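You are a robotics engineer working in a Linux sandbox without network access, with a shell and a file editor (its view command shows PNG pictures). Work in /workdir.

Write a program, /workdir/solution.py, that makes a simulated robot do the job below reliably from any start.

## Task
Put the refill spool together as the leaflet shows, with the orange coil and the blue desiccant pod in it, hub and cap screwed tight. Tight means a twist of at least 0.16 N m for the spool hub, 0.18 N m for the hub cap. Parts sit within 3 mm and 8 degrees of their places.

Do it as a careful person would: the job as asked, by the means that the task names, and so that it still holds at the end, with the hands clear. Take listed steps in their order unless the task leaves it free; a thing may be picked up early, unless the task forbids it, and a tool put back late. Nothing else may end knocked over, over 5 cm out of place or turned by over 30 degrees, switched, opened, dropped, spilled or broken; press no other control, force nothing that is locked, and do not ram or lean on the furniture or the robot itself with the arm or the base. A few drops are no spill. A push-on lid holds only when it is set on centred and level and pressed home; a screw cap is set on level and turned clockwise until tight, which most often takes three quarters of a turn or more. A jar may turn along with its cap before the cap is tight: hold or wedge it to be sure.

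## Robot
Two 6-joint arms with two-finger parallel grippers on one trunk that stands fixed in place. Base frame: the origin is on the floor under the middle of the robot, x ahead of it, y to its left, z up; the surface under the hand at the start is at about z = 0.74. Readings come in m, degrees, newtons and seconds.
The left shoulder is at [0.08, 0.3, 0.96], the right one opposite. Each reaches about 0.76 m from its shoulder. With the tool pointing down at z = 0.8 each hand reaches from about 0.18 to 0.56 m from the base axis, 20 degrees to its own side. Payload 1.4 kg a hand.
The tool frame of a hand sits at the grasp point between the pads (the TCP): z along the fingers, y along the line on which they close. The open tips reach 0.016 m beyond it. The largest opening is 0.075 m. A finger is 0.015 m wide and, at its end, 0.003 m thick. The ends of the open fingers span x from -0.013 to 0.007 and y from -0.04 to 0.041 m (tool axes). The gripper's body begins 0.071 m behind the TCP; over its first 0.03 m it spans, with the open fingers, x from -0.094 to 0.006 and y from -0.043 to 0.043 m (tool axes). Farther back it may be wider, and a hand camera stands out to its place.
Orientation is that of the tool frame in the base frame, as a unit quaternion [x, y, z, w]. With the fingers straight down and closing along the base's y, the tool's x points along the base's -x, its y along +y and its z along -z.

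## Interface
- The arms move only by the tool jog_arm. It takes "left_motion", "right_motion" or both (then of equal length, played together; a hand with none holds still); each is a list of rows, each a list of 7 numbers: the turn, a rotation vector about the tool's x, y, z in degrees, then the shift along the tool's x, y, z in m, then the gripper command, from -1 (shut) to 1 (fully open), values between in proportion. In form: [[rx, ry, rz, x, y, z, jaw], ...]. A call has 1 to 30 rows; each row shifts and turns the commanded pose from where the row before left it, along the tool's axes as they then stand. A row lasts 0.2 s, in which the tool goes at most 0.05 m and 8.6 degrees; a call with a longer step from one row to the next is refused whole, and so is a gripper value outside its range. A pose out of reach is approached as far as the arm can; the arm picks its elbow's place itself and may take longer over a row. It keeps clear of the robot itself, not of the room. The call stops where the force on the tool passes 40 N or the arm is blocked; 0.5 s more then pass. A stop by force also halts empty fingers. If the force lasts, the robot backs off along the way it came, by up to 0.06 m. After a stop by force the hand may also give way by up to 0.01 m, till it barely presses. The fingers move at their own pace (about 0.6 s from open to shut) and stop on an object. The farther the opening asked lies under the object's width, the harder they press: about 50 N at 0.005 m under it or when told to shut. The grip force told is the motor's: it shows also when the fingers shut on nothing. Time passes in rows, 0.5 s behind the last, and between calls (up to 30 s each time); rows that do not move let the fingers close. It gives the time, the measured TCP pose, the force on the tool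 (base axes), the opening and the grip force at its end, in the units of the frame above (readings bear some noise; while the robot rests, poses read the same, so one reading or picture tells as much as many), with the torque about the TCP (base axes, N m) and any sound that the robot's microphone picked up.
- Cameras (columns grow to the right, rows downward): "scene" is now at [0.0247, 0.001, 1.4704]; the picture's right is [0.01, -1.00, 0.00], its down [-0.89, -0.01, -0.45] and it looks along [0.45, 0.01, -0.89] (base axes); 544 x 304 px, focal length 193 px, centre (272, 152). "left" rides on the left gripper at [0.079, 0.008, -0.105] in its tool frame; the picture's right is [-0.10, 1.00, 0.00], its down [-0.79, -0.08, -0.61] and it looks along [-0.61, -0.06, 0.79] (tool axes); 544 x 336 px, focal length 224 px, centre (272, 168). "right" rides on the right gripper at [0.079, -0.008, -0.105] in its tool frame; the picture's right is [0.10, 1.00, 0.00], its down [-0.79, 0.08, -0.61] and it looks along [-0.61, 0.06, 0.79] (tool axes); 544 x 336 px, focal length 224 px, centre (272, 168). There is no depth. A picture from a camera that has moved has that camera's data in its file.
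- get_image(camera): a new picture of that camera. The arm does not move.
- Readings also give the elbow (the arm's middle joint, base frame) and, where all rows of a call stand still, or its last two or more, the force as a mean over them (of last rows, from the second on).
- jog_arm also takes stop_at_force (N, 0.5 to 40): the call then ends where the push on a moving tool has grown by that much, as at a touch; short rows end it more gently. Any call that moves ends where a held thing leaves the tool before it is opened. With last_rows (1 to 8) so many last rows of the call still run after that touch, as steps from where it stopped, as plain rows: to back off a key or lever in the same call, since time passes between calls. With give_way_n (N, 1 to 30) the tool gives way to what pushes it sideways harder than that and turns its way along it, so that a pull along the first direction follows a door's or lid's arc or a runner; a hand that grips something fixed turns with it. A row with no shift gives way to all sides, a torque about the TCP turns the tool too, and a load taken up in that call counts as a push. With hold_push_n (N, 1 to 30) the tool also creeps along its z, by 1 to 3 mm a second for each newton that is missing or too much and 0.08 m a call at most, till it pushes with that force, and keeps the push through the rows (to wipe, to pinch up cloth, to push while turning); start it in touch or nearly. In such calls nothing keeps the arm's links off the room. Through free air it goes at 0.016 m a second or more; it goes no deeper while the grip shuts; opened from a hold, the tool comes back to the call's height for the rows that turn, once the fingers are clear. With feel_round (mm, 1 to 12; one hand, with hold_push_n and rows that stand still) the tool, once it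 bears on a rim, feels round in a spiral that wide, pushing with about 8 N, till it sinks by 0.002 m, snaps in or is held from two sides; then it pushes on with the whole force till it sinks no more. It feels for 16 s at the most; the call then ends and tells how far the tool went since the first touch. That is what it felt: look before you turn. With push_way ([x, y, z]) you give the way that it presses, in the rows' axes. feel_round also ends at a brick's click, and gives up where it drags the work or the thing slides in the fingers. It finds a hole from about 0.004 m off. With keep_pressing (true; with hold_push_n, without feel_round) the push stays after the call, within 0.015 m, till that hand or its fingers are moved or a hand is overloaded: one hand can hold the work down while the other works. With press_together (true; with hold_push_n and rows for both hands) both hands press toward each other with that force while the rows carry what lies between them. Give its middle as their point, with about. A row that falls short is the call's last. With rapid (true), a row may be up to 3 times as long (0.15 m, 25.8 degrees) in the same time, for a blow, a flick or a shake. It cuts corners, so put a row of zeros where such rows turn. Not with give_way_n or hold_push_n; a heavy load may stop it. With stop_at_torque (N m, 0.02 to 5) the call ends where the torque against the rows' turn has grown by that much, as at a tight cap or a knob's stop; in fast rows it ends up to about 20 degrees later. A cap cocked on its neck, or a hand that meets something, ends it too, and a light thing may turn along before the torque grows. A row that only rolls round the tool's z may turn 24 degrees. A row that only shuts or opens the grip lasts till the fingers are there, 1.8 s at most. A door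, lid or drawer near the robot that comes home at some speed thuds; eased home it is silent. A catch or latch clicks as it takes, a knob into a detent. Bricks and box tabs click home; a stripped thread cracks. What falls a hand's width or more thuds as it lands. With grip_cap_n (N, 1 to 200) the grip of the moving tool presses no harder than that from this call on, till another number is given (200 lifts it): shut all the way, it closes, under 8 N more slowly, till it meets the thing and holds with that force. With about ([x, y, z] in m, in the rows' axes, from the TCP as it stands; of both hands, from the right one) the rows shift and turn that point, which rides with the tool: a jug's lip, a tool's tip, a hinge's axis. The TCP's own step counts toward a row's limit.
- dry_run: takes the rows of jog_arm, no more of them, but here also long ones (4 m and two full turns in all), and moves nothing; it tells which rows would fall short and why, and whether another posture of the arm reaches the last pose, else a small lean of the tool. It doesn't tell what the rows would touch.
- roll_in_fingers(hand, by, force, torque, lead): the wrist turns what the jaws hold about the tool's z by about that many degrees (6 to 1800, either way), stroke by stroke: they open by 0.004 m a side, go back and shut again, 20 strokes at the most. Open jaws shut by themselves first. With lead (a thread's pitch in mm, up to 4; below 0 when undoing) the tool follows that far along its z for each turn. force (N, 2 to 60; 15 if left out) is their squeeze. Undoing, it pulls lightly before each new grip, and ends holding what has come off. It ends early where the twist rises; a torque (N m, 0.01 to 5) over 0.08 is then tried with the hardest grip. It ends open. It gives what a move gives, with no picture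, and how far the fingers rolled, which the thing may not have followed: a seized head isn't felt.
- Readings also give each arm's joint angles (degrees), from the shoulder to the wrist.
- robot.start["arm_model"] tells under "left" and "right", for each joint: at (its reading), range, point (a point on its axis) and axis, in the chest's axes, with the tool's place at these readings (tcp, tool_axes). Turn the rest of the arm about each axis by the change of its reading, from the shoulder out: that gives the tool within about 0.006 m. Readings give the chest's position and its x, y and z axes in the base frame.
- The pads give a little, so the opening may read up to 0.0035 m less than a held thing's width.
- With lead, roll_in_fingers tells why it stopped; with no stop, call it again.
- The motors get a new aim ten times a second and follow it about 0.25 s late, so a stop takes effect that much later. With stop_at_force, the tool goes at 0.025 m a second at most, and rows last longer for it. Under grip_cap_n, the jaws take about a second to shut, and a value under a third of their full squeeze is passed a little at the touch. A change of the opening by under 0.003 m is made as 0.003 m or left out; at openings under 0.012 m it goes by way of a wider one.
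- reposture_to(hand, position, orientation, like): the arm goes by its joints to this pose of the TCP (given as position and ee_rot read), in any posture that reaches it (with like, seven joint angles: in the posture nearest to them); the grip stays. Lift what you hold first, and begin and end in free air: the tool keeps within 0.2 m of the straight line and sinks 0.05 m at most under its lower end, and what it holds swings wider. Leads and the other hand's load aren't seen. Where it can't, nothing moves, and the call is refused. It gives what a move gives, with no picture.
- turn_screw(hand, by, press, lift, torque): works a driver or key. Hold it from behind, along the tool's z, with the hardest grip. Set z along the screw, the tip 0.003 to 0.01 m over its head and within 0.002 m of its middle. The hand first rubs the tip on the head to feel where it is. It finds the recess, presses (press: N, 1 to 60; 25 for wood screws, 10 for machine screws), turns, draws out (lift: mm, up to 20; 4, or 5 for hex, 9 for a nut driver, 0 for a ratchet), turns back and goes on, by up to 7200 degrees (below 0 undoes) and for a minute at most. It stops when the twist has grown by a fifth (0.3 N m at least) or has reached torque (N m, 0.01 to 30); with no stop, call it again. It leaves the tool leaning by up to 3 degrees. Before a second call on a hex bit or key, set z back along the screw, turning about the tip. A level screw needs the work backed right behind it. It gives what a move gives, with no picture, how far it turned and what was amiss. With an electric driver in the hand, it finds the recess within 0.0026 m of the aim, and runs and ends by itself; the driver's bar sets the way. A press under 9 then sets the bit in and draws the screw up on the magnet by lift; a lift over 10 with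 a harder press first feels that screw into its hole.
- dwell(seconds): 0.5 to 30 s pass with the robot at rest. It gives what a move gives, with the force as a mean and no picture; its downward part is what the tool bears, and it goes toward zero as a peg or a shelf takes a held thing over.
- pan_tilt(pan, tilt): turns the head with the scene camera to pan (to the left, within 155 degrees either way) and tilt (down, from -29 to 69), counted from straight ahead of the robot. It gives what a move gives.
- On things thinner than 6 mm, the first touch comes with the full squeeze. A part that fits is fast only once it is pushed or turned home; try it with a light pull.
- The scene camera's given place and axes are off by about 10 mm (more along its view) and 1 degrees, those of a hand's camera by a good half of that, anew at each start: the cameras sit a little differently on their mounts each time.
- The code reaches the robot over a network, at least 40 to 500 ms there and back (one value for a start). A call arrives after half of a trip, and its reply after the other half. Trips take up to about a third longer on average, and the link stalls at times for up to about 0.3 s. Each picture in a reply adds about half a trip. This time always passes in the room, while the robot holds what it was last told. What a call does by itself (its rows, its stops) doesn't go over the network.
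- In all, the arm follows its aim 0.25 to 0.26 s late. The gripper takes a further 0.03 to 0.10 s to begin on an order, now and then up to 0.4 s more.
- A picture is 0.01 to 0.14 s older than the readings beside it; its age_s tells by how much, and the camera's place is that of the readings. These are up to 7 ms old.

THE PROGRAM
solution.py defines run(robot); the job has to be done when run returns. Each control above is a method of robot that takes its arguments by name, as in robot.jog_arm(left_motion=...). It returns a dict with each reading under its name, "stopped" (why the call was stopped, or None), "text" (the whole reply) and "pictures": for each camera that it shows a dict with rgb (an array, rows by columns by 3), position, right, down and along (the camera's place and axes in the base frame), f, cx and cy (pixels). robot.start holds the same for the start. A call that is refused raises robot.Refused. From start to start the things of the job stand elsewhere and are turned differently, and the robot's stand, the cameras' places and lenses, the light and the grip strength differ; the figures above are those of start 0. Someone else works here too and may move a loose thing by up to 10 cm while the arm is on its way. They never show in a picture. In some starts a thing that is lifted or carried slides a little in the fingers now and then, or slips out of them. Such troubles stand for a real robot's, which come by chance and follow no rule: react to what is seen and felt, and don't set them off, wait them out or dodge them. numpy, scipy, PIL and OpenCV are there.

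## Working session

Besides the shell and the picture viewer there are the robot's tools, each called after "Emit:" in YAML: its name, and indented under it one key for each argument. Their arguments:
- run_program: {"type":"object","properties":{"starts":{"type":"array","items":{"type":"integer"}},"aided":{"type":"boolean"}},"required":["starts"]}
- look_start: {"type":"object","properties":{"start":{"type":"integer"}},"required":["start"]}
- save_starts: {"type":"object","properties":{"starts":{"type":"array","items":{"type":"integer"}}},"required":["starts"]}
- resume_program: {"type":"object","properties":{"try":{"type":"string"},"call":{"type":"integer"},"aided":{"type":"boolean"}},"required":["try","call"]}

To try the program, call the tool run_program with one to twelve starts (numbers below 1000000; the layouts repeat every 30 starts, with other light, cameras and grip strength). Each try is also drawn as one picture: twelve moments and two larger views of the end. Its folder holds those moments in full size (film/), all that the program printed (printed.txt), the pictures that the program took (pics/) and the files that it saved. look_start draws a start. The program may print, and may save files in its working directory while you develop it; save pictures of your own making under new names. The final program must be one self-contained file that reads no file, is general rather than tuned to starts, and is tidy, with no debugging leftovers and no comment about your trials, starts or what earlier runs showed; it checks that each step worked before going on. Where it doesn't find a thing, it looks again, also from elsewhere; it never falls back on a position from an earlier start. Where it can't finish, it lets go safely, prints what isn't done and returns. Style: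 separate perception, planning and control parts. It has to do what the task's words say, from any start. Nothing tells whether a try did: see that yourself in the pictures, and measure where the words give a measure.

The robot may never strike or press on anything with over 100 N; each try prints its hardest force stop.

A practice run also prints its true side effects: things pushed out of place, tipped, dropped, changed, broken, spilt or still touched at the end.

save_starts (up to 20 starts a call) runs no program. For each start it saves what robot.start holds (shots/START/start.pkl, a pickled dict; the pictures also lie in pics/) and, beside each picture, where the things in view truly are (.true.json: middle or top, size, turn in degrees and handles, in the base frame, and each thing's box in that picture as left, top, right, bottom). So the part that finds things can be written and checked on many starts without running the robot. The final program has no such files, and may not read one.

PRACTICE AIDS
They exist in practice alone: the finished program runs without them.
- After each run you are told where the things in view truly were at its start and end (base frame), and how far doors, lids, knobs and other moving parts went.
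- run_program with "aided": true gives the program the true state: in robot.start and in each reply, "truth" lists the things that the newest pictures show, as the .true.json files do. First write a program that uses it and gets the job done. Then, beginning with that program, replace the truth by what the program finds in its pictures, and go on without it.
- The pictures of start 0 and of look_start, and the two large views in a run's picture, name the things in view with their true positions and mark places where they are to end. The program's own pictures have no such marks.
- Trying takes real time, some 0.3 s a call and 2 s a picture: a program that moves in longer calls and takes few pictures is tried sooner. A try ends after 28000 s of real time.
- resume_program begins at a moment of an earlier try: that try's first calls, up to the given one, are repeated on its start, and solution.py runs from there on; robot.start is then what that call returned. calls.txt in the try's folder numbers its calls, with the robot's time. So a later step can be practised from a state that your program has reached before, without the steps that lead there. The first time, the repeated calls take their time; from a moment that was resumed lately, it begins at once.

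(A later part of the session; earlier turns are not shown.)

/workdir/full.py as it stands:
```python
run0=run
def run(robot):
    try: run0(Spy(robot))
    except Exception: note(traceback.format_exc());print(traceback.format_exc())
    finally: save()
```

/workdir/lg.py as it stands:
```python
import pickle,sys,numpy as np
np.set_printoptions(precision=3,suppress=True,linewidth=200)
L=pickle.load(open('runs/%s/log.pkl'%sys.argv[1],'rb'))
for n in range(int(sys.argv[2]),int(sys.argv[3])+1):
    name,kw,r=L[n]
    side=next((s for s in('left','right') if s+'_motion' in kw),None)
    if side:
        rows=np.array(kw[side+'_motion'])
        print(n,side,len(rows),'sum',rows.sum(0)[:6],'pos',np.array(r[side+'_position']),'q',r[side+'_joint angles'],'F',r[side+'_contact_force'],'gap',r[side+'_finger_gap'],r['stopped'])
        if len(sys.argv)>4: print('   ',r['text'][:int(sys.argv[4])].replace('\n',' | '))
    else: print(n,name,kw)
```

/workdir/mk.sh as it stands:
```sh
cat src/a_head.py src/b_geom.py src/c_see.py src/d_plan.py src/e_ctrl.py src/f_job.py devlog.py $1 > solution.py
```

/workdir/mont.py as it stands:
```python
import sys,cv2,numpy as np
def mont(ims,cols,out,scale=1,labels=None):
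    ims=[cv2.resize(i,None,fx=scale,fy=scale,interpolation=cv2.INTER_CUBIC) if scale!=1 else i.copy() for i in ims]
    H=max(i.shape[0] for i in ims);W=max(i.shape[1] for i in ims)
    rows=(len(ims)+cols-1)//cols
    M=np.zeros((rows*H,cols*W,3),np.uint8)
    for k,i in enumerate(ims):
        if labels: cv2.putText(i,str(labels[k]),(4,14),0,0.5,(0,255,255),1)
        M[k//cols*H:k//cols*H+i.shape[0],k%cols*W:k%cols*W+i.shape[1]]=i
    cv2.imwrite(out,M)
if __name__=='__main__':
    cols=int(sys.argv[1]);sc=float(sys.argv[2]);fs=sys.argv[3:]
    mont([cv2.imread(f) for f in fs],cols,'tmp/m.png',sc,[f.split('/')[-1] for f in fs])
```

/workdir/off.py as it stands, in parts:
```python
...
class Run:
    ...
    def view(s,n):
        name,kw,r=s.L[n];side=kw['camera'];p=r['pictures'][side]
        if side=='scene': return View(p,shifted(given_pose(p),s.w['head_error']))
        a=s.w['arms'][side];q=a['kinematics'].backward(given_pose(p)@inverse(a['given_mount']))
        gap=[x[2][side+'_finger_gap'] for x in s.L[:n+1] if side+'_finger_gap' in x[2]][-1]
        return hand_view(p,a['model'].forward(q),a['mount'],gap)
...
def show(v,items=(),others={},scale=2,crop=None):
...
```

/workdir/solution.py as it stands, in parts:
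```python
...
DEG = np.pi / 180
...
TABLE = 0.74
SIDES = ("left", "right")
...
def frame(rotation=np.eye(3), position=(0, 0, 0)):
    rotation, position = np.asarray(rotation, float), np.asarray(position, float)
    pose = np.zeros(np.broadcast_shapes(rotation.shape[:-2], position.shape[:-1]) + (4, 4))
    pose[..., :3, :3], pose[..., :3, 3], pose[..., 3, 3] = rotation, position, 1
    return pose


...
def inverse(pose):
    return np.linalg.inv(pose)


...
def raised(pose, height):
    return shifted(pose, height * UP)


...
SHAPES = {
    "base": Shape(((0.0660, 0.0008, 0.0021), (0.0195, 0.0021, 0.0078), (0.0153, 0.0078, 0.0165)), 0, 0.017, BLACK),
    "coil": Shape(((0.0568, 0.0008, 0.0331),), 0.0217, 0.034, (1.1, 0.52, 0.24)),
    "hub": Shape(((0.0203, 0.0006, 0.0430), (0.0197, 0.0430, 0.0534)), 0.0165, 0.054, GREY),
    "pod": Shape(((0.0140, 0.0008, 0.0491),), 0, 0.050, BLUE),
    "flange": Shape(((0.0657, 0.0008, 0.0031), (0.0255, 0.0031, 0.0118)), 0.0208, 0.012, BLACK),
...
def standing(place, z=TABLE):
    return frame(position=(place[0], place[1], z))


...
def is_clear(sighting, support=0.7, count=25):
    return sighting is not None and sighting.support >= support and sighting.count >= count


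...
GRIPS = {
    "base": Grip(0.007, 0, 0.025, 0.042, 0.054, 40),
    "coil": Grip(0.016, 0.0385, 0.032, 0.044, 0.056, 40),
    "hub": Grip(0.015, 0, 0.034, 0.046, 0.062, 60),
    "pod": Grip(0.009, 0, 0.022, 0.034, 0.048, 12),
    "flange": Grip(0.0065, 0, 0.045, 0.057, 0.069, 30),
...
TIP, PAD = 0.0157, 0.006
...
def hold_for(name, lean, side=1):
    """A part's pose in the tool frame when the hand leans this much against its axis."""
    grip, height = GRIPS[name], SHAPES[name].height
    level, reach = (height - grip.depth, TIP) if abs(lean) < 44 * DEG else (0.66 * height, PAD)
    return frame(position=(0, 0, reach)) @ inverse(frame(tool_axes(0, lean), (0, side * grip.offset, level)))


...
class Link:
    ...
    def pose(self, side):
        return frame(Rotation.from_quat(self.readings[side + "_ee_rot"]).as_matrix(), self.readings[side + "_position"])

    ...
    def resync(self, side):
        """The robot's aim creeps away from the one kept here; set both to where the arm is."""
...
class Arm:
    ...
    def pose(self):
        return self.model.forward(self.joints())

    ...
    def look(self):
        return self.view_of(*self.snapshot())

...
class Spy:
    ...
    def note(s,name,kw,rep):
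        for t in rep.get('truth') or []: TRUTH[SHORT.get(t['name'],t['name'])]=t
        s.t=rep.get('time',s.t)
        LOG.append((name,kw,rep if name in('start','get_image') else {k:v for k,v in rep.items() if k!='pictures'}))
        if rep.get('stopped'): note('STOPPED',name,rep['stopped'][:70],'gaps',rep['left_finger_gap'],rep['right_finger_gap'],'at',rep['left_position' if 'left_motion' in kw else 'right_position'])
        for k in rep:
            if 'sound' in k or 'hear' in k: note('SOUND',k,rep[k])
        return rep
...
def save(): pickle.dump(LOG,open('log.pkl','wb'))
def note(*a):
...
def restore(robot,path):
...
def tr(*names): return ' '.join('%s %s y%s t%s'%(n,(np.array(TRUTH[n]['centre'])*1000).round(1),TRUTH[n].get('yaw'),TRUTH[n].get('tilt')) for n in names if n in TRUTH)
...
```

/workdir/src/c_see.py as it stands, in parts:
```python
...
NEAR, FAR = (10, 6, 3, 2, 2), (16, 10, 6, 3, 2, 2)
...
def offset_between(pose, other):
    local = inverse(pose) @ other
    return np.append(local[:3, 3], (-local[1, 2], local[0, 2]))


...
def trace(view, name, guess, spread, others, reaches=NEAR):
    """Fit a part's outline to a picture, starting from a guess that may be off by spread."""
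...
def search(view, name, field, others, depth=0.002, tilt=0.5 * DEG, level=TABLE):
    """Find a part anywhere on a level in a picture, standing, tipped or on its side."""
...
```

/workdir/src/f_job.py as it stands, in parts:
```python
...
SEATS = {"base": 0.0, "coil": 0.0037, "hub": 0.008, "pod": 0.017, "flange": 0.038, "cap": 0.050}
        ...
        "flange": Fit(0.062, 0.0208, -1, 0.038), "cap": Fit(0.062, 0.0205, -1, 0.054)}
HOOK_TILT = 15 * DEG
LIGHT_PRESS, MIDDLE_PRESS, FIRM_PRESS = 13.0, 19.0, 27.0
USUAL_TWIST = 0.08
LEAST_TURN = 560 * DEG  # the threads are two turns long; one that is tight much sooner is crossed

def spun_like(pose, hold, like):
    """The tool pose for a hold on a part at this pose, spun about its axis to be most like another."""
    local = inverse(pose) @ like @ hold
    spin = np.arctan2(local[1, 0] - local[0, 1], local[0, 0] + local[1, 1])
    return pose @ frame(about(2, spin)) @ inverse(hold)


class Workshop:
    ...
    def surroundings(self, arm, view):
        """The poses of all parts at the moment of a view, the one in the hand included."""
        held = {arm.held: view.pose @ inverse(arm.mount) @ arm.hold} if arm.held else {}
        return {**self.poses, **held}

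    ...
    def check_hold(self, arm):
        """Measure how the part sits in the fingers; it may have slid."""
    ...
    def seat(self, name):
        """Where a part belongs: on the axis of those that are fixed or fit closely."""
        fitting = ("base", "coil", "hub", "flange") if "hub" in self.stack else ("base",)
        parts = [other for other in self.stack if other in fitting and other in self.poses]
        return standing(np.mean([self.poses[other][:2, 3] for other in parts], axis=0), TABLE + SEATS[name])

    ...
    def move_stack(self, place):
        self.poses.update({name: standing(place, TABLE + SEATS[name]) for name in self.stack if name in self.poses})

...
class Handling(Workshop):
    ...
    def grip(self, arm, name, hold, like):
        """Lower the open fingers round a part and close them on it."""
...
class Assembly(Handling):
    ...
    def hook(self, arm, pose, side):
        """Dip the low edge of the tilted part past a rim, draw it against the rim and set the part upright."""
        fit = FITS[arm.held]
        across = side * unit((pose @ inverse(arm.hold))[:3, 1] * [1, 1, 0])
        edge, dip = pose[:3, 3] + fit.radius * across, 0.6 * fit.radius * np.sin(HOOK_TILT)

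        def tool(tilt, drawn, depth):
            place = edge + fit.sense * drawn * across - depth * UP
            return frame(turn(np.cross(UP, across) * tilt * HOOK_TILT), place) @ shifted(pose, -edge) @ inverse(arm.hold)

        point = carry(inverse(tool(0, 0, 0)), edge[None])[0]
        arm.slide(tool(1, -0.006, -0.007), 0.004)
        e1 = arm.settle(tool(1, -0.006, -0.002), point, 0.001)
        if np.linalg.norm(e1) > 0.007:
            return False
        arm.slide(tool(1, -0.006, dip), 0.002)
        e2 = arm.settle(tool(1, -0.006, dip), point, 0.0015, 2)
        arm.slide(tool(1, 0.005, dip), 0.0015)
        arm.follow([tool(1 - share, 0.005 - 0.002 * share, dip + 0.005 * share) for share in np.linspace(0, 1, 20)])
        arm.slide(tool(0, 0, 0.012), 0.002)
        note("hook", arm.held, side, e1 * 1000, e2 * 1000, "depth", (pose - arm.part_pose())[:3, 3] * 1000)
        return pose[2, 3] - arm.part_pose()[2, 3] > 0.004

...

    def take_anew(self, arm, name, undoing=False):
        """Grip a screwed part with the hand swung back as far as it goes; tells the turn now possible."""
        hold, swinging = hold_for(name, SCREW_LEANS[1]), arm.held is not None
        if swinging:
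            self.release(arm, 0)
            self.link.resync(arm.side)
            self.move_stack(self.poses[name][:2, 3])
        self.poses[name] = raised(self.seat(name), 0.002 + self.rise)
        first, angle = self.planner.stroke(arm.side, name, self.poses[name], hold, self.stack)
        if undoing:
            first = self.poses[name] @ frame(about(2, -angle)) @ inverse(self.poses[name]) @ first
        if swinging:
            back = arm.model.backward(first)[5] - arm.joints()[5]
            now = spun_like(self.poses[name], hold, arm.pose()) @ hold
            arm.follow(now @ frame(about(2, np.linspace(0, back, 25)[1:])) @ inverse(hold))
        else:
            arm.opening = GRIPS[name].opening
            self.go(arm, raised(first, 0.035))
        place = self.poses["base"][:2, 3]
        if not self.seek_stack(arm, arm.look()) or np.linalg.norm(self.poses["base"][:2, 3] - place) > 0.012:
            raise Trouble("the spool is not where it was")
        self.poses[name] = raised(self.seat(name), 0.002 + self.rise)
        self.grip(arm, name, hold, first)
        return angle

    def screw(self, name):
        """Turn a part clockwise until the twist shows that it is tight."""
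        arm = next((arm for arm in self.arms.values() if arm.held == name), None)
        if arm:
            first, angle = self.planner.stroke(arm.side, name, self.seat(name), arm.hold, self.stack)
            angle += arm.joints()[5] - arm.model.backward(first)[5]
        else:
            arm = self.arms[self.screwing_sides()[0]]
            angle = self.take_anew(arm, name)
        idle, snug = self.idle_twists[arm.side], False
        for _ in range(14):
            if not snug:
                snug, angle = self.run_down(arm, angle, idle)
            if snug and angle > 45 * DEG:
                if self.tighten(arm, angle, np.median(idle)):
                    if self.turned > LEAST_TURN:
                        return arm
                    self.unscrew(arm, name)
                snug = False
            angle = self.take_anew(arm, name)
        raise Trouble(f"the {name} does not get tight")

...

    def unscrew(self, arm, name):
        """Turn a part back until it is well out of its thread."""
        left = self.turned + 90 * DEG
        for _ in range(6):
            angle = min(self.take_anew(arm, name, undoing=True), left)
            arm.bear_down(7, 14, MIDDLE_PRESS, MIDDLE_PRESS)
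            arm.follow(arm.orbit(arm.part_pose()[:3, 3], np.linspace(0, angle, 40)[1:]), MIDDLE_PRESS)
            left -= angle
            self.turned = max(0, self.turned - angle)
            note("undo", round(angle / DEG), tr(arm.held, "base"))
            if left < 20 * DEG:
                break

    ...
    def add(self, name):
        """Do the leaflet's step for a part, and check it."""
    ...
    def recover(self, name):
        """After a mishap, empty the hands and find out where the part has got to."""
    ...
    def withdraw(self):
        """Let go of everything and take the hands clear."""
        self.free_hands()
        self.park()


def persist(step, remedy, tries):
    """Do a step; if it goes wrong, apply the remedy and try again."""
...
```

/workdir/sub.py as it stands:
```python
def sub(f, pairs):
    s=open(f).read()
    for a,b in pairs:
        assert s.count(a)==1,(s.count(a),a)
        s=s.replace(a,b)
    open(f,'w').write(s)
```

```bash
cd /workdir && cp -r src src_041 && python3 - <<'E'
from sub import sub
sub('src/f_job.py',[
('HOOK_TILT = 15 * DEG\n','HOOK_TILT, HOOK_DIP = 15 * DEG, 0.0045\n'),
('LEAST_TURN = 560 * DEG  # the threads are two turns long; one that is tight much sooner is crossed','LEAST_TURN = 560 * DEG  # the threads are two turns long; a part that binds much sooner is not home'),
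('        edge, dip = pose[:3, 3] + fit.radius * across, 0.6 * fit.radius * np.sin(HOOK_TILT)\n','        edge, dip = pose[:3, 3] + fit.radius * across, HOOK_DIP\n'),
('''    def take_anew(self, arm, name, undoing=False):''','''    def take_anew(self, arm, name, higher=0.0, undoing=False):'''),
('''        self.poses[name] = raised(self.seat(name), 0.002 + self.rise)
        first, angle''','''        self.poses[name] = raised(self.seat(name), 0.002 + self.rise + higher)
        first, angle'''),
('''        self.poses[name] = raised(self.seat(name), 0.002 + self.rise)
        self.grip(arm''','''        self.poses[name] = raised(self.seat(name), 0.002 + self.rise + higher)
        self.grip(arm'''),
('''        idle, snug = self.idle_twists[arm.side], False
''','''        idle, snug, higher = self.idle_twists[arm.side], False, 0.0
'''),
('''                    if self.turned > LEAST_TURN:
                        return arm
                    self.unscrew(arm, name)
                snug = False
            angle = self.take_anew(arm, name)
''','''                    if self.fingers_rub(arm):
                        higher = min(higher + 0.003, 0.006)
                    elif self.turned > LEAST_TURN:
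                        return arm
                    else:
                        self.unscrew(arm, name)
                snug = False
            angle = self.take_anew(arm, name, higher)
'''),
('''    def unscrew(self, arm, name):''','''    def fingers_rub(self, arm):
        """Whether the finger tips reach so far down the held part that the twist may come from what lies below."""
        self.check_hold(arm)
        depth = SHAPES[arm.held].height - (inverse(arm.hold) @ (0, 0, TIP, 1))[2]
        note("depth", arm.held, depth * 1000)
        return depth > GRIPS[arm.held].depth + 0.005

    def unscrew(self, arm, name):'''),
])
E
cat > exp17.py <<'E'
def run(robot):
    try:
        w=restore(robot,'/workdir/runs/041_start37/flange.pkl');w.turned=344*DEG
        w.done=list(SEATS)[:5];arm=w.arms['right']
        for s in SIDES: w.link.aims[s]=w.link.pose(s)
        arm.opening=0;arm.held='cap';arm.weight=0;w.poses.pop('cap')
        w.move_stack((0.5163,-0.068))
        arm.hold=inverse(arm.pose())@spun_like(standing((0.5163,-0.068),TABLE+.049),hold_for('cap',15*DEG),arm.pose())@hold_for('cap',15*DEG)
        arm.hold=hold_for('cap',15*DEG)@frame(position=(0,0,.003))
        w.stack.append('cap')
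        note('rub',w.fingers_rub(arm))
        for s in SIDES: w.link.resync(s)
        w.take_anew(arm,'cap',.003);note('rub',w.fingers_rub(arm))
        w.unscrew(arm,'cap');w.take_anew(arm,'cap')
        persist(lambda: w.add('cap'), lambda: w.recover('cap'), 3);note('DONE','cap',tr(*SHAPES));w.withdraw()
    except Exception: note(traceback.format_exc());print(traceback.format_exc())
    finally: save()
E
sh mk.sh exp17.py; python3 -c "import ast;ast.parse(open('solution.py').read())"
```

```text
(no output)
```

Emit:
resume_program:
  try: "041_start37"
  call: 461
  aided: true

```text
start 37: the program ran to its end; ended at 1484 s after 212 calls; force stops 0; side effects: none; picture: runs/044_start37/film.png
truly, at the start (base frame, m): spool base middle [0.509, -0.065, 0.748], turned 38.0 degrees; filament coil middle [0.54, 0.208, 0.757], turned -51.0 degrees; desiccant pod middle [0.439, -0.191, 0.765], turned -163.0 degrees; top flange middle [0.423, -0.315, 0.746], turned 73.0 degrees; spool hub middle [0.385, 0.082, 0.76], turned 55.0 degrees; hub cap middle [0.366, -0.046, 0.75], turned 114.0 degrees; spool leaflet middle [0.743, -0.135, 0.873], turned -90.0 degrees
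truly, at the end (base frame, m): spool base middle [0.518, -0.066, 0.748], turned 26.0 degrees; filament coil middle [0.519, -0.066, 0.761], turned -82.0 degrees; top flange middle [0.518, -0.066, 0.784], turned 73.0 degrees; hub cap middle [0.518, -0.066, 0.8], turned 148.0 degrees
```

```bash
cd /workdir; cut -c1-190 runs/044_start37/out.txt | grep -v " sight " | head -90; grep -n "fingers_rub\|HOOK_DIP" src/f_job.py
```

```text
1 1036s hold cap  s0.58 n21 [ 3.4  0.2  1.1 -0.3  2.7] at [516.  -69.3 791.9] err [  2.  -3. -11.] tilt 0
1 1036s depth cap 16.0
1 1036s rub False
16 1064s grip cap [ 0.13 -0.04 -1.36] 0.049 54.4
17 1064s hold cap  s1.00 n58 [-0.3  1.  -0.9 -0.3 -0. ] at [517.2 -69.5 804.3] err [ 3. -3.  1.] tilt 0
17 1064s depth cap 10.4549
17 1064s rub False
29 1089s grip cap [-0.56 -0.73  0.57] 0.049 54.8
35 1105s undo 190 cap [515. -66. 804.] y-55.0 t0 base [515. -66. 748.] y28.0 t0
46 1127s grip cap [-0.25 -0.4  -1.25] 0.049 54.8
52 1143s undo 180 cap [515. -65. 805.] y124.0 t0 base [515. -65. 748.] y29.0 t0
63 1165s grip cap [-0.23 -0.32 -0.48] 0.049 55.3
69 1181s undo 64 cap [515. -65. 805.] y-173.0 t0 base [515. -65. 748.] y29.0 t0
82 1207s grip cap [1.47 1.74 2.05] 0.049 55.5
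86 1214s run 59 0.0928 47.7244 cap [515. -65. 805.] y162.0 t0 base [515. -65. 748.] y29.0 t0
87 1217s run 34 0.0539 47.4947 cap [515. -65. 805.] y137.0 t0 base [515. -65. 748.] y29.0 t0
88 1220s run 9 0.072 47.3839 cap [515. -65. 805.] y112.0 t0 base [515. -65. 748.] y29.0 t0
89 1222s run -15 0.0743 46.9274 cap [515. -65. 805.] y87.0 t0 base [515. -65. 748.] y29.0 t0
90 1225s run -40 0.0674 46.9318 cap [515. -65. 805.] y62.0 t0 base [515. -65. 748.] y29.0 t0
91 1228s run -65 0.088 46.8048 cap [515. -65. 804.] y38.0 t0 base [515. -65. 748.] y29.0 t0
92 1230s run -86 0.06 46.6988 cap [515. -65. 804.] y17.0 t0 base [515. -65. 748.] y29.0 t0
105 1255s grip cap [1.01 0.23 0.37] 0.049 54.9
109 1262s run 59 -0.0058 49.7426 cap [515. -66. 804.] y-7.0 t0 base [515. -66. 748.] y29.0 t0
110 1264s run 34 0.0875 49.437 cap [515. -66. 804.] y-32.0 t0 base [515. -66. 748.] y29.0 t0
111 1267s run 9 0.0765 49.4099 cap [515. -66. 804.] y-57.0 t0 base [515. -66. 748.] y29.0 t0
112 1270s run -15 0.0759 49.2839 cap [515. -66. 804.] y-82.0 t0 base [515. -66. 748.] y29.0 t0
113 1273s run -40 0.0632 48.887 cap [515. -66. 803.] y-107.0 t0 base [515. -66. 748.] y28.0 t0
114 1276s run -66 0.054 48.7529 cap [515. -66. 803.] y-132.0 t0 base [515. -66. 748.] y28.0 t0
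115 1278s run -86 0.053 48.5602 cap [515. -66. 803.] y-152.0 t0 base [515. -66. 748.] y28.0 t0
128 1303s grip cap [-0.98 -0.08 -3.38] 0.049 55.1
132 1310s run 59 0.003 49.5024 cap [516. -65. 803.] y-177.0 t0 base [516. -65. 748.] y28.0 t0
133 1313s run 34 0.0473 49.4084 cap [516. -65. 803.] y158.0 t0 base [516. -65. 748.] y28.0 t0
134 1316s run 9 0.0794 49.3833 cap [517. -65. 803.] y133.0 t0 base [516. -65. 748.] y28.0 t0
135 1319s run -15 0.0618 48.964 cap [517. -66. 802.] y108.0 t0 base [517. -65. 748.] y28.0 t0
136 1322s run -40 0.0782 48.7547 cap [517. -66. 802.] y83.0 t0 base [517. -66. 748.] y28.0 t0
137 1324s run -65 0.0742 48.6406 cap [516. -66. 802.] y58.0 t0 base [517. -66. 748.] y28.0 t0
138 1327s run -86 0.089 48.3568 cap [516. -66. 802.] y39.0 t0 base [516. -66. 748.] y28.0 t0
151 1352s grip cap [-1.69  0.27 -1.28] 0.049 54.3
155 1359s run 59 0.0866 49.5151 cap [518. -66. 802.] y14.0 t0 base [518. -66. 748.] y28.0 t0
156 1362s run 34 0.0587 49.3156 cap [518. -66. 802.] y-11.0 t0 base [518. -66. 748.] y28.0 t0
157 1364s run 9 0.0632 49.0988 cap [518. -66. 801.] y-36.0 t0 base [518. -66. 748.] y28.0 t0
158 1367s run -15 0.052 48.9725 cap [518. -66. 801.] y-61.0 t0 base [518. -66. 748.] y28.0 t0
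159 1370s run -39 0.1255 48.5591 cap [518. -66. 801.] y-85.0 t0 base [518. -66. 748.] y28.0 t0
160 1372s run -65 0.0733 48.3607 cap [518. -66. 801.] y-110.0 t0 base [518. -66. 748.] y28.0 t0
161 1375s run -85 0.1251 48.2824 cap [517. -66. 801.] y-130.0 t0 base [518. -66. 748.] y28.0 t0
173 1399s TROUBLE the fingers do not get round the cap
188 1440s grip cap [ 0.48  0.65 -1.49] 0.049 55.3
192 1447s run 59 0.0217 49.1086 cap [518. -66. 801.] y-154.0 t0 base [518. -66. 748.] y28.0 t0
193 1450s run 35 0.0725 49.2081 cap [518. -66. 800.] y-179.0 t0 base [518. -66. 748.] y28.0 t0
194 1452s run 11 0.3632 48.9717 cap [518. -66. 800.] y158.0 t0 base [518. -66. 748.] y27.0 t0
200 1461s tight 0.3285 cap [518. -66. 800.] y156.0 t0 base [518. -66. 748.] y27.0 t0 turned 759
201 1463s tight 0.3908 cap [518. -66. 800.] y152.0 t0 base [518. -66. 748.] y27.0 t0 turned 763
202 1464s tight 0.4575 cap [518. -66. 800.] y149.0 t0 base [518. -66. 748.] y26.0 t0 turned 767
203 1464s hold cap  s0.54 n29 [ 0.6  0.5  0.2 -0.3  0.4] at [517.1 -71.4 794.6] err [-1. -5. -5.] tilt 0
203 1464s depth cap 11.3094
209 1474s DONE cap base [518. -66. 748.] y26.0 t0 coil [519. -66. 761.] y-82.0 t0 hub [515. -65. 775.] y111.0 t0 flange [518. -66. 784.] y73.0 t0 cap [518. -66. 800.] y148.0 t0
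15:HOOK_TILT, HOOK_DIP = 15 * DEG, 0.0045
470:        edge, dip = pose[:3, 3] + fit.radius * across, HOOK_DIP
553:                    if self.fingers_rub(arm):
591:    def fingers_rub(self, arm):
```

```bash
cd /workdir && python3 mont.py 2 0.7 runs/044_start37/v001_hold_cap.jpg runs/044_start37/v017_hold_cap.jpg runs/044_start37/v203_hold_cap.jpg; python3 lg.py 044_start37 164 174 | cut -c1-250
```

```text
164 right 2 sum [-0.209 -0.145  0.028 -0.001  0.    -0.002] pos [ 0.513 -0.06   0.815] q [28.1, 64.7, 0.0, 41.8, 72.2, 105.4, 85.3] F [6.2, 3.0, 2.3] gap 0.049 None
165 right 2 sum [ 0. -0. -0. -0. -0. -0.] pos [ 0.513 -0.061  0.815] q [28.1, 64.7, 0.0, 41.8, 72.2, 105.4, 85.3] F [0.1, -0.5, -0.2] gap 0.0701 None
166 reposture_to {'hand': 'right', 'position': [0.5133, -0.0607, 0.8146], 'orientation': [0.476, 0.869, -0.065, 0.118], 'like': [28.1, 64.7, 0.0, 41.8, 72.2, 105.4, 85.3]}
167 right 28 sum [ -46.285    2.57  -163.636   -0.006   -0.006    0.002] pos [ 0.523 -0.066  0.817] q [26.5, 65.8, 0.0, 39.1, 73.1, 74.3, -85.8] F [-2.6, -0.5, 0.7] gap 0.0701 None
168 get_image {'camera': 'right'}
169 right 4 sum [ 0.347 -0.003  1.235  0.     0.001 -0.   ] pos [ 0.52  -0.069  0.808] q [26.4, 65.8, 0.0, 41.1, 71.8, 74.3, -84.7] F [-0.4, 0.4, -0.9] gap 0.0701 None
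170 right 4 sum [-0.012  0.002  0.029  0.     0.     0.   ] pos [ 0.52  -0.068  0.81 ] q [26.4, 65.8, 0.0, 40.7, 72.0, 74.3, -84.8] F [7.2, 3.3, 1.4] gap 0.0701 None
171 right 4 sum [ 0.001 -0.003 -0.076 -0.     0.    -0.   ] pos [ 0.521 -0.067  0.812] q [26.5, 65.8, 0.0, 40.4, 72.1, 74.3, -84.7] F [2.0, 1.8, -0.2] gap 0.0701 None
172 right 4 sum [ 0.012  0.002  0.11   0.001  0.001 -0.   ] pos [ 0.516 -0.07   0.807] q [26.4, 65.6, 0.0, 41.8, 71.9, 74.3, -84.7] F [8.4, 3.4, 0.1] gap 0.0701 None
173 right 4 sum [ 0.001 -0.     0.085 -0.     0.     0.   ] pos [ 0.517 -0.07   0.806] q [26.4, 65.7, 0.0, 41.9, 71.7, 74.0, -84.7] F [-3.7, -1.3, -1.7] gap 0.0701 None
174 dwell {'seconds': 1}
```

View /workdir/tmp/m.png

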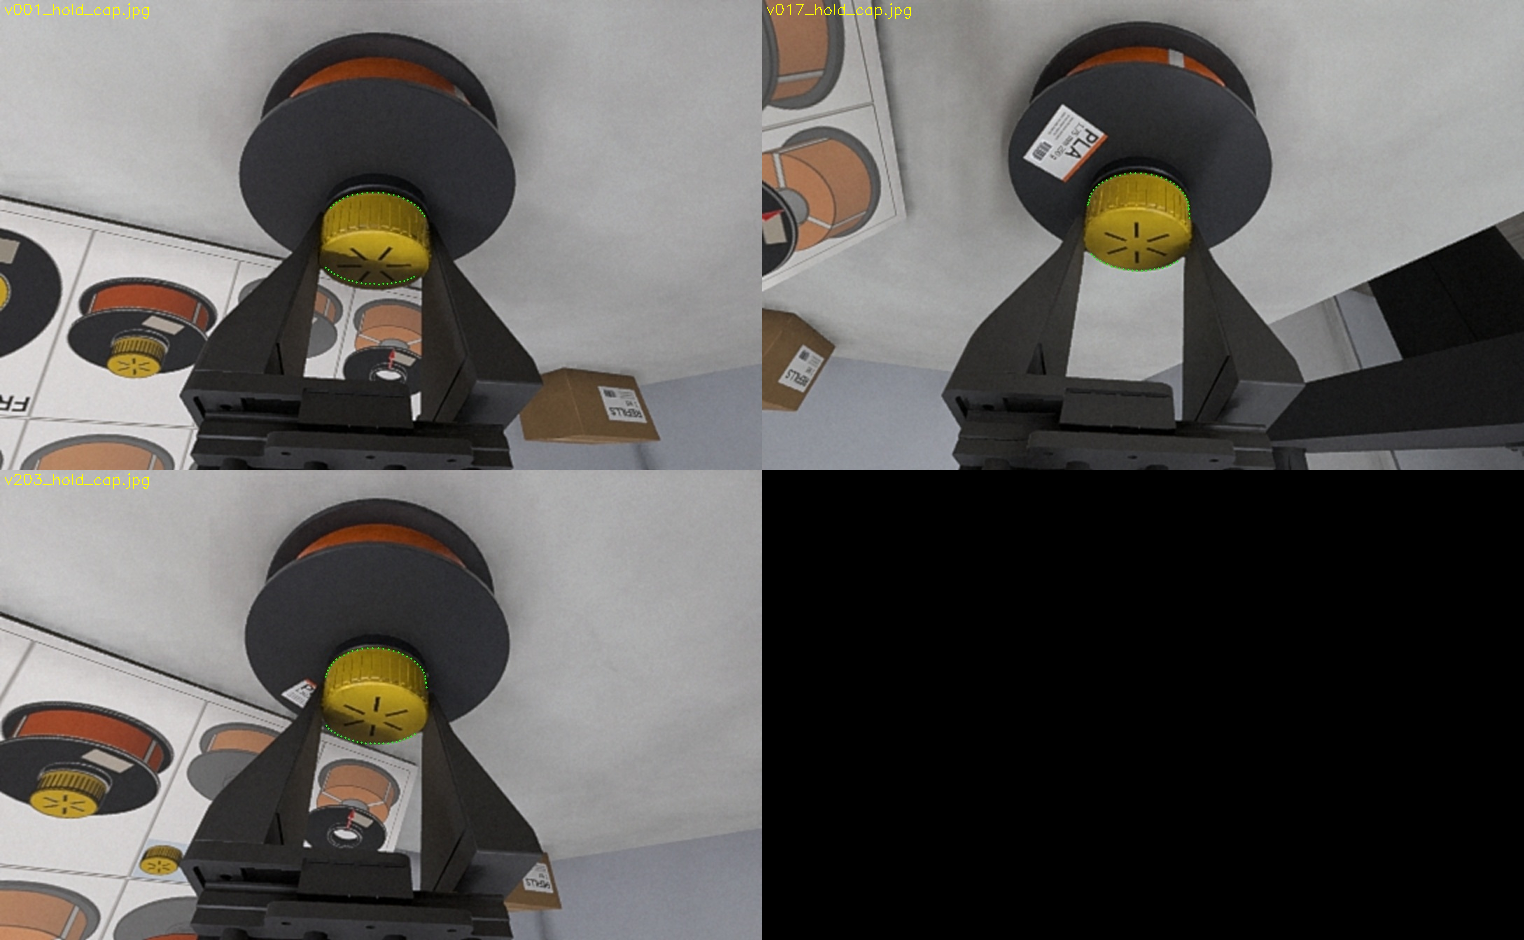

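```bash
cd /workdir && cat > t32.py <<'E'
import glob,re,sys,numpy as np
np.set_printoptions(precision=1,suppress=True,linewidth=200)
for pat in sys.argv[1:]:
  for d in sorted(glob.glob('runs/'+pat)):
    z={'hub':[],'cap':[]};inn=set();place=''
    for l in open(d+'/out.txt'):
        w=l.split()
        if len(w)>3 and w[2]=='in': inn.add(w[3])
        if len(w)>3 and w[2]=='grip' and w[3] in z and w[3] in inn: z[w[3]].append(float(re.search(r'\[(.*?)\]',l)[1].split()[2]))
        if len(w)>3 and w[2]=='DONE' and w[3]=='hub': place=re.search(r'\[(.*?)\]',l)[0]
    print(d[5:],place,np.array(z['hub']),np.array(z['cap']))
E
python3 t32.py '039*' '040*' '041*'
cat > t33.py <<'E'
from off import *
R=Run('044_start37','/workdir/runs/041_start37/flange.pkl');a=R.w['arms']['right'];ims=[]
for n in (1,17,203):
    v=R.view(n);hold=hold_for('cap',15*DEG);pose=v.pose@inverse(a['mount'])@hold
    for label,below in (('stack',{o:pose@frame(position=(0,0,SEATS[o]-SEATS['cap']-.002)) for o in('coil','flange')}),('none',{})):
        g=trace(v,'cap',pose,(.003,.001,.004,DEG,3*DEG),below,FAR)
        h=a['mount']@inverse(v.pose)@g.pose
        print(n,label,g.support,g.count,'depth',(SHAPES['cap'].height-(inverse(h)@(0,0,TIP,1))[2])*1000,offset_between(pose,g.pose)*[1e3,1e3,1e3,57,57])
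        ims.append(show(v,[('cap',g.pose)],below,3,170))
cv2.imwrite('tmp/m.png',np.vstack([np.hstack(ims[i::2]) for i in (0,1)]))
E
python3 t33.py
```

```text
039_start17 [433.  38. 748.] [-1.   1.4  1.4 -0.3] [ 0.5  0.1  0.8 -1. ]
039_start19 [456. -31. 748.] [ 0.5 -0.9  1.9  2.4] [ 0.  -1.3  1.  -0.9]
039_start20 [376.  76. 748.] [-0.7 -0.2 -0.9 -0.7] [-0.4  0.  -0.1 -0.1]
039_start21 [ 480. -111.  748.] [1.1 1.2 0.2 1.5] [-0.5 -0.3 -0.2  0.3]
039_start22 [459.  -3. 748.] [ 2.5 -0.9 -0.9  0.3] [ 1.4 -1.   0.5  2. ]
039_start23 [538. 160. 748.] [-1.5 -0.6  0.4  2.7] [-2.3  0.4 -0.3 -0.5]
039_start28 [486.   4. 748.] [ 0.5  1.2 -1.4 -0.5  4.1] [-0.4  0.2  1.4 -0.3 -0.5 -0.2 -0.7]
039_start6 [368.  38. 748.] [ 1.4 -1.2 -1.4 -0.8] [-0.9 -2.8 -0.3  0.7]
040_start19  [] []
040_start24 [453.  33. 748.] [-3.4  0.8  0.6  0. ] [ 1.   0.9  0.1 -2.1 -3. ]
040_start26 [496. -45. 748.] [-1.4 -0.6 -1.4  1.3] [-1.4  0.4  0.2 -1.2]
040_start27 [427.  48. 748.] [0.1 0.5 0.4 0.6] [ 0.1 -0.8  1.   1.5 -1.4]
040_start29 [ 459. -138.  748.] [0.1 0.9 0.5 0.4] [ 0.6  0.2 -0.1  0.7]
040_start31 [379.   8. 748.] [-0.6 -0.7 -0.6 -0.4] [ 0.   1.  -0.6  0.3]
040_start35 [373. -78. 748.] [-1.  -0.   1.  -0.9] [-0.7  0.4 -0.8  0.1]
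040_start37 [510. -64. 748.] [ 1.4 -0.2  0.7  0.9] []
040_start38 [365.  82. 748.] [0.7 0.7 0.1 0.1] [-0.4 -1.2  0.6 -0.8]
040_start43 [377.  85. 748.] [-5.7 -1.8 -1.1  0.9] [0.8 0.8 2.3 1. ]
040_start44 [404.  82. 748.] [-0.9  0.1  0.2 -1.2] [-2.5 -1.1 -0.8  0.2]
040_start49  [] []
041_start19 [459. -43. 748.] [ 0.3 -0.7  0.1 -0.1] [-0.6  0.1 -0.8 -1.2]
041_start30 [403. 250. 748.] [ 0.2 -0.3 -0.8  0.9] [-0.4  0.8 -0.5 -0.2]
041_start32 [357. -27. 748.] [-0.2  1.  -1.   0.9] [-0.7  0.7  0.8  0.3  0.8]
041_start33 [457. 200. 748.] [ 0.5 -0.1 -0.6  0.3] [-0.2  0.5  0.8 -0.5]
041_start34 [432.   0. 748.] [-0.3 -0.2 -2.1 -0.4] [-1.1 -0.5  2.8 -0.5]
041_start36 [363.  42. 748.] [1.4 0.8 0.7 0.7] [-0.4 -0.4 -0.4 -0. ]
041_start37 [511. -65. 748.] [0.7 1.4 1.3 0.3] [-5.8  4.1]
041_start39 [427.  -5. 748.] [-0.8  1.5  0.3  0.2] [ 0.5 -0.4 -1.3  0.4]
041_start40 [429. -11. 748.] [1.2 2.  0.8 1. ] [-0.5  0.6 -0.5  0.2]
041_start41 [494. 120. 748.] [-1.3 -1.1  1.4  1.7] [ 0.2 -0.5 -1.1  1.3]
041_start42 [405.  -5. 748.] [ 0.2  0.2  1.  -1.2] [ 0.1 -0.6  1.6  0.9]
041_start49 [459. -41. 748.] [-1.6 -0.6  1.1  1.3] [ 0.2  1.4 -0.8  0.3]
1 stack 0.5208333333333334 25 depth 7.8089526764199935 [10.36  0.97 -8.1  -0.27 13.46]
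1 none 0.5645161290322581 35 depth 8.425786675877031 [ 9.46  0.8  -7.33 -0.42 13.83]
17 stack 0.9827586206896551 57 depth 10.355051136144976 [-0.41 -0.13 -2.65 -0.3  -0.3 ]
17 none 1.0 58 depth 10.312772457789622 [-0.36 -0.12 -2.69 -0.26 -0.34]
203 stack 0.8070175438596491 46 depth 11.331547096199989 [ 1.27 -0.2  -1.68 -0.36  0.51]
203 none 0.8070175438596491 46 depth 11.323450551666946 [ 1.28 -0.2  -1.69 -0.36  0.5 ]
```

View /workdir/tmp/m.png

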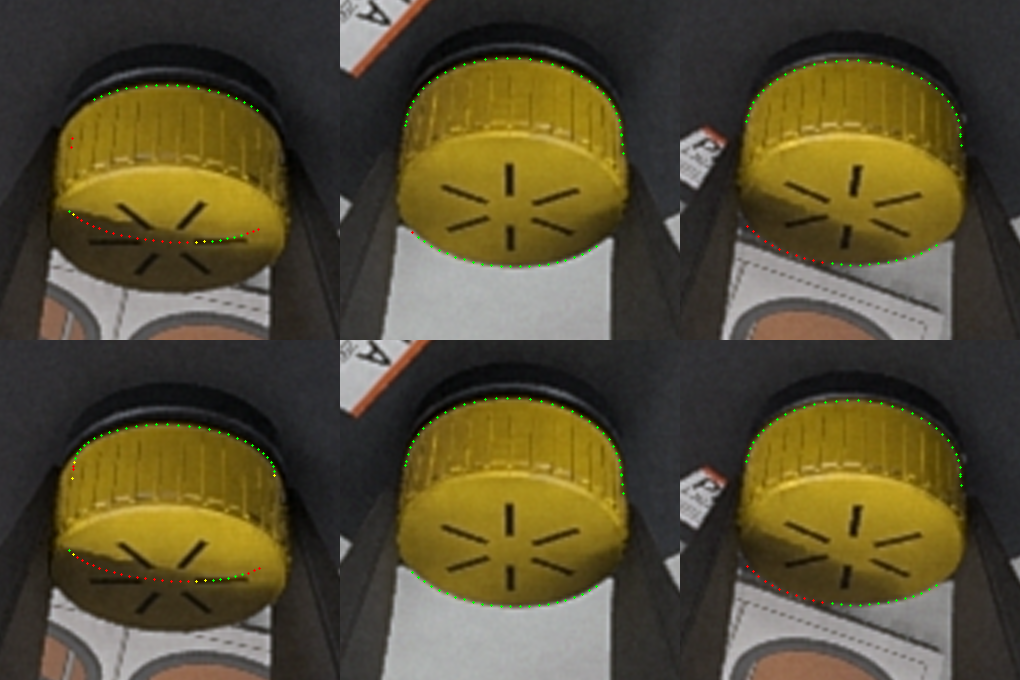

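```bash
cd /workdir && python3 - <<'E'
from sub import sub
s=open('src/f_job.py').read()
a=s.index('    def fingers_rub(self, arm):');b=s.index('    def unscrew(self, arm, name):')
s=s[:a]+'''    def fingers_are_clear(self, arm):
        """Whether the finger tips show to end well above what lies below the held part; they may rub on it."""
        name, view = arm.held, arm.look()
        guess = self.surroundings(arm, view)[name]
        below = {other: raised(guess, SEATS[other] - SEATS[name]) for other in self.stack}
        sighting = trace(view, name, guess, (0.003, 0.001, 0.003, DEG, 2 * DEG), below, FAR)
        note("hold", name, sighting, guess, "CLEAR")
        if not is_clear(sighting, 0.65):
            return False
        tip = inverse(sighting.pose) @ view.pose @ inverse(arm.mount) @ (0, 0, TIP, 1)
        note("depth", name, (SHAPES[name].height - tip[2]) * 1000)
        return SHAPES[name].height - tip[2] < GRIPS[name].depth + 0.005

'''+s[b:]
open('src/f_job.py','w').write(s)
sub('src/f_job.py',[
('''                    if self.fingers_rub(arm):
                        higher = min(higher + 0.003, 0.006)
''','''                    if not higher and not self.fingers_are_clear(arm):
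                        higher = 0.004
'''),
])
E
sh mk.sh full.py; python3 -c "import ast;ast.parse(open('solution.py').read())"; cat summ.py
```

```text
import sys,glob,re,os
import numpy as np
runs=sorted(glob.glob('runs/*'));n=int(sys.argv[1]);
for d in runs[-n:] if len(sys.argv)<3 else [r for r in runs if n<=int(r[5:8])<=int(sys.argv[2])]:
    if not os.path.exists(d+'/out.txt'): print(d,'no log');continue
    L=open(d+'/out.txt').read().split('\n');o=[];tight=[];strokes=0
    for l in L:
        w=l.split()
        if len(w)<3: continue
        k=w[2]
        if k=='plan': o.append(w[3][:2]+w[4][0].upper()+('' if w[5]=='True' else '~'))
        elif k=='hook': dz=float(re.findall(r'-?\d+\.?\d*',l.split('depth')[1])[-1]);o.append('h%.0f'%dz)
        elif k=='tight': tight.append(float(w[3]))
        elif k=='TROUBLE': o.append('<%s:%s>'%(w[0],'SLIP' if 'left the tool' in l else ' '.join(w[3:])[:60]))
        elif k=='stock': o.append('moved:'+w[3])
        elif k=='SOUND': o.append('(%s)'%' '.join(w[4:])[:30])
        elif k=='DONE':
            o.append(('t%d/%.2f '%(len(tight),tight[-1]) if tight else '')+'['+w[3].upper()+'@'+w[0]+']');tight=[]
        elif 'Traceback' in l: o.append('CRASH '+L[-3])
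    print(d[5:],L[-2].split()[1] if len(L)>1 and len(L[-2].split())>1 else '',' '.join(o))
```

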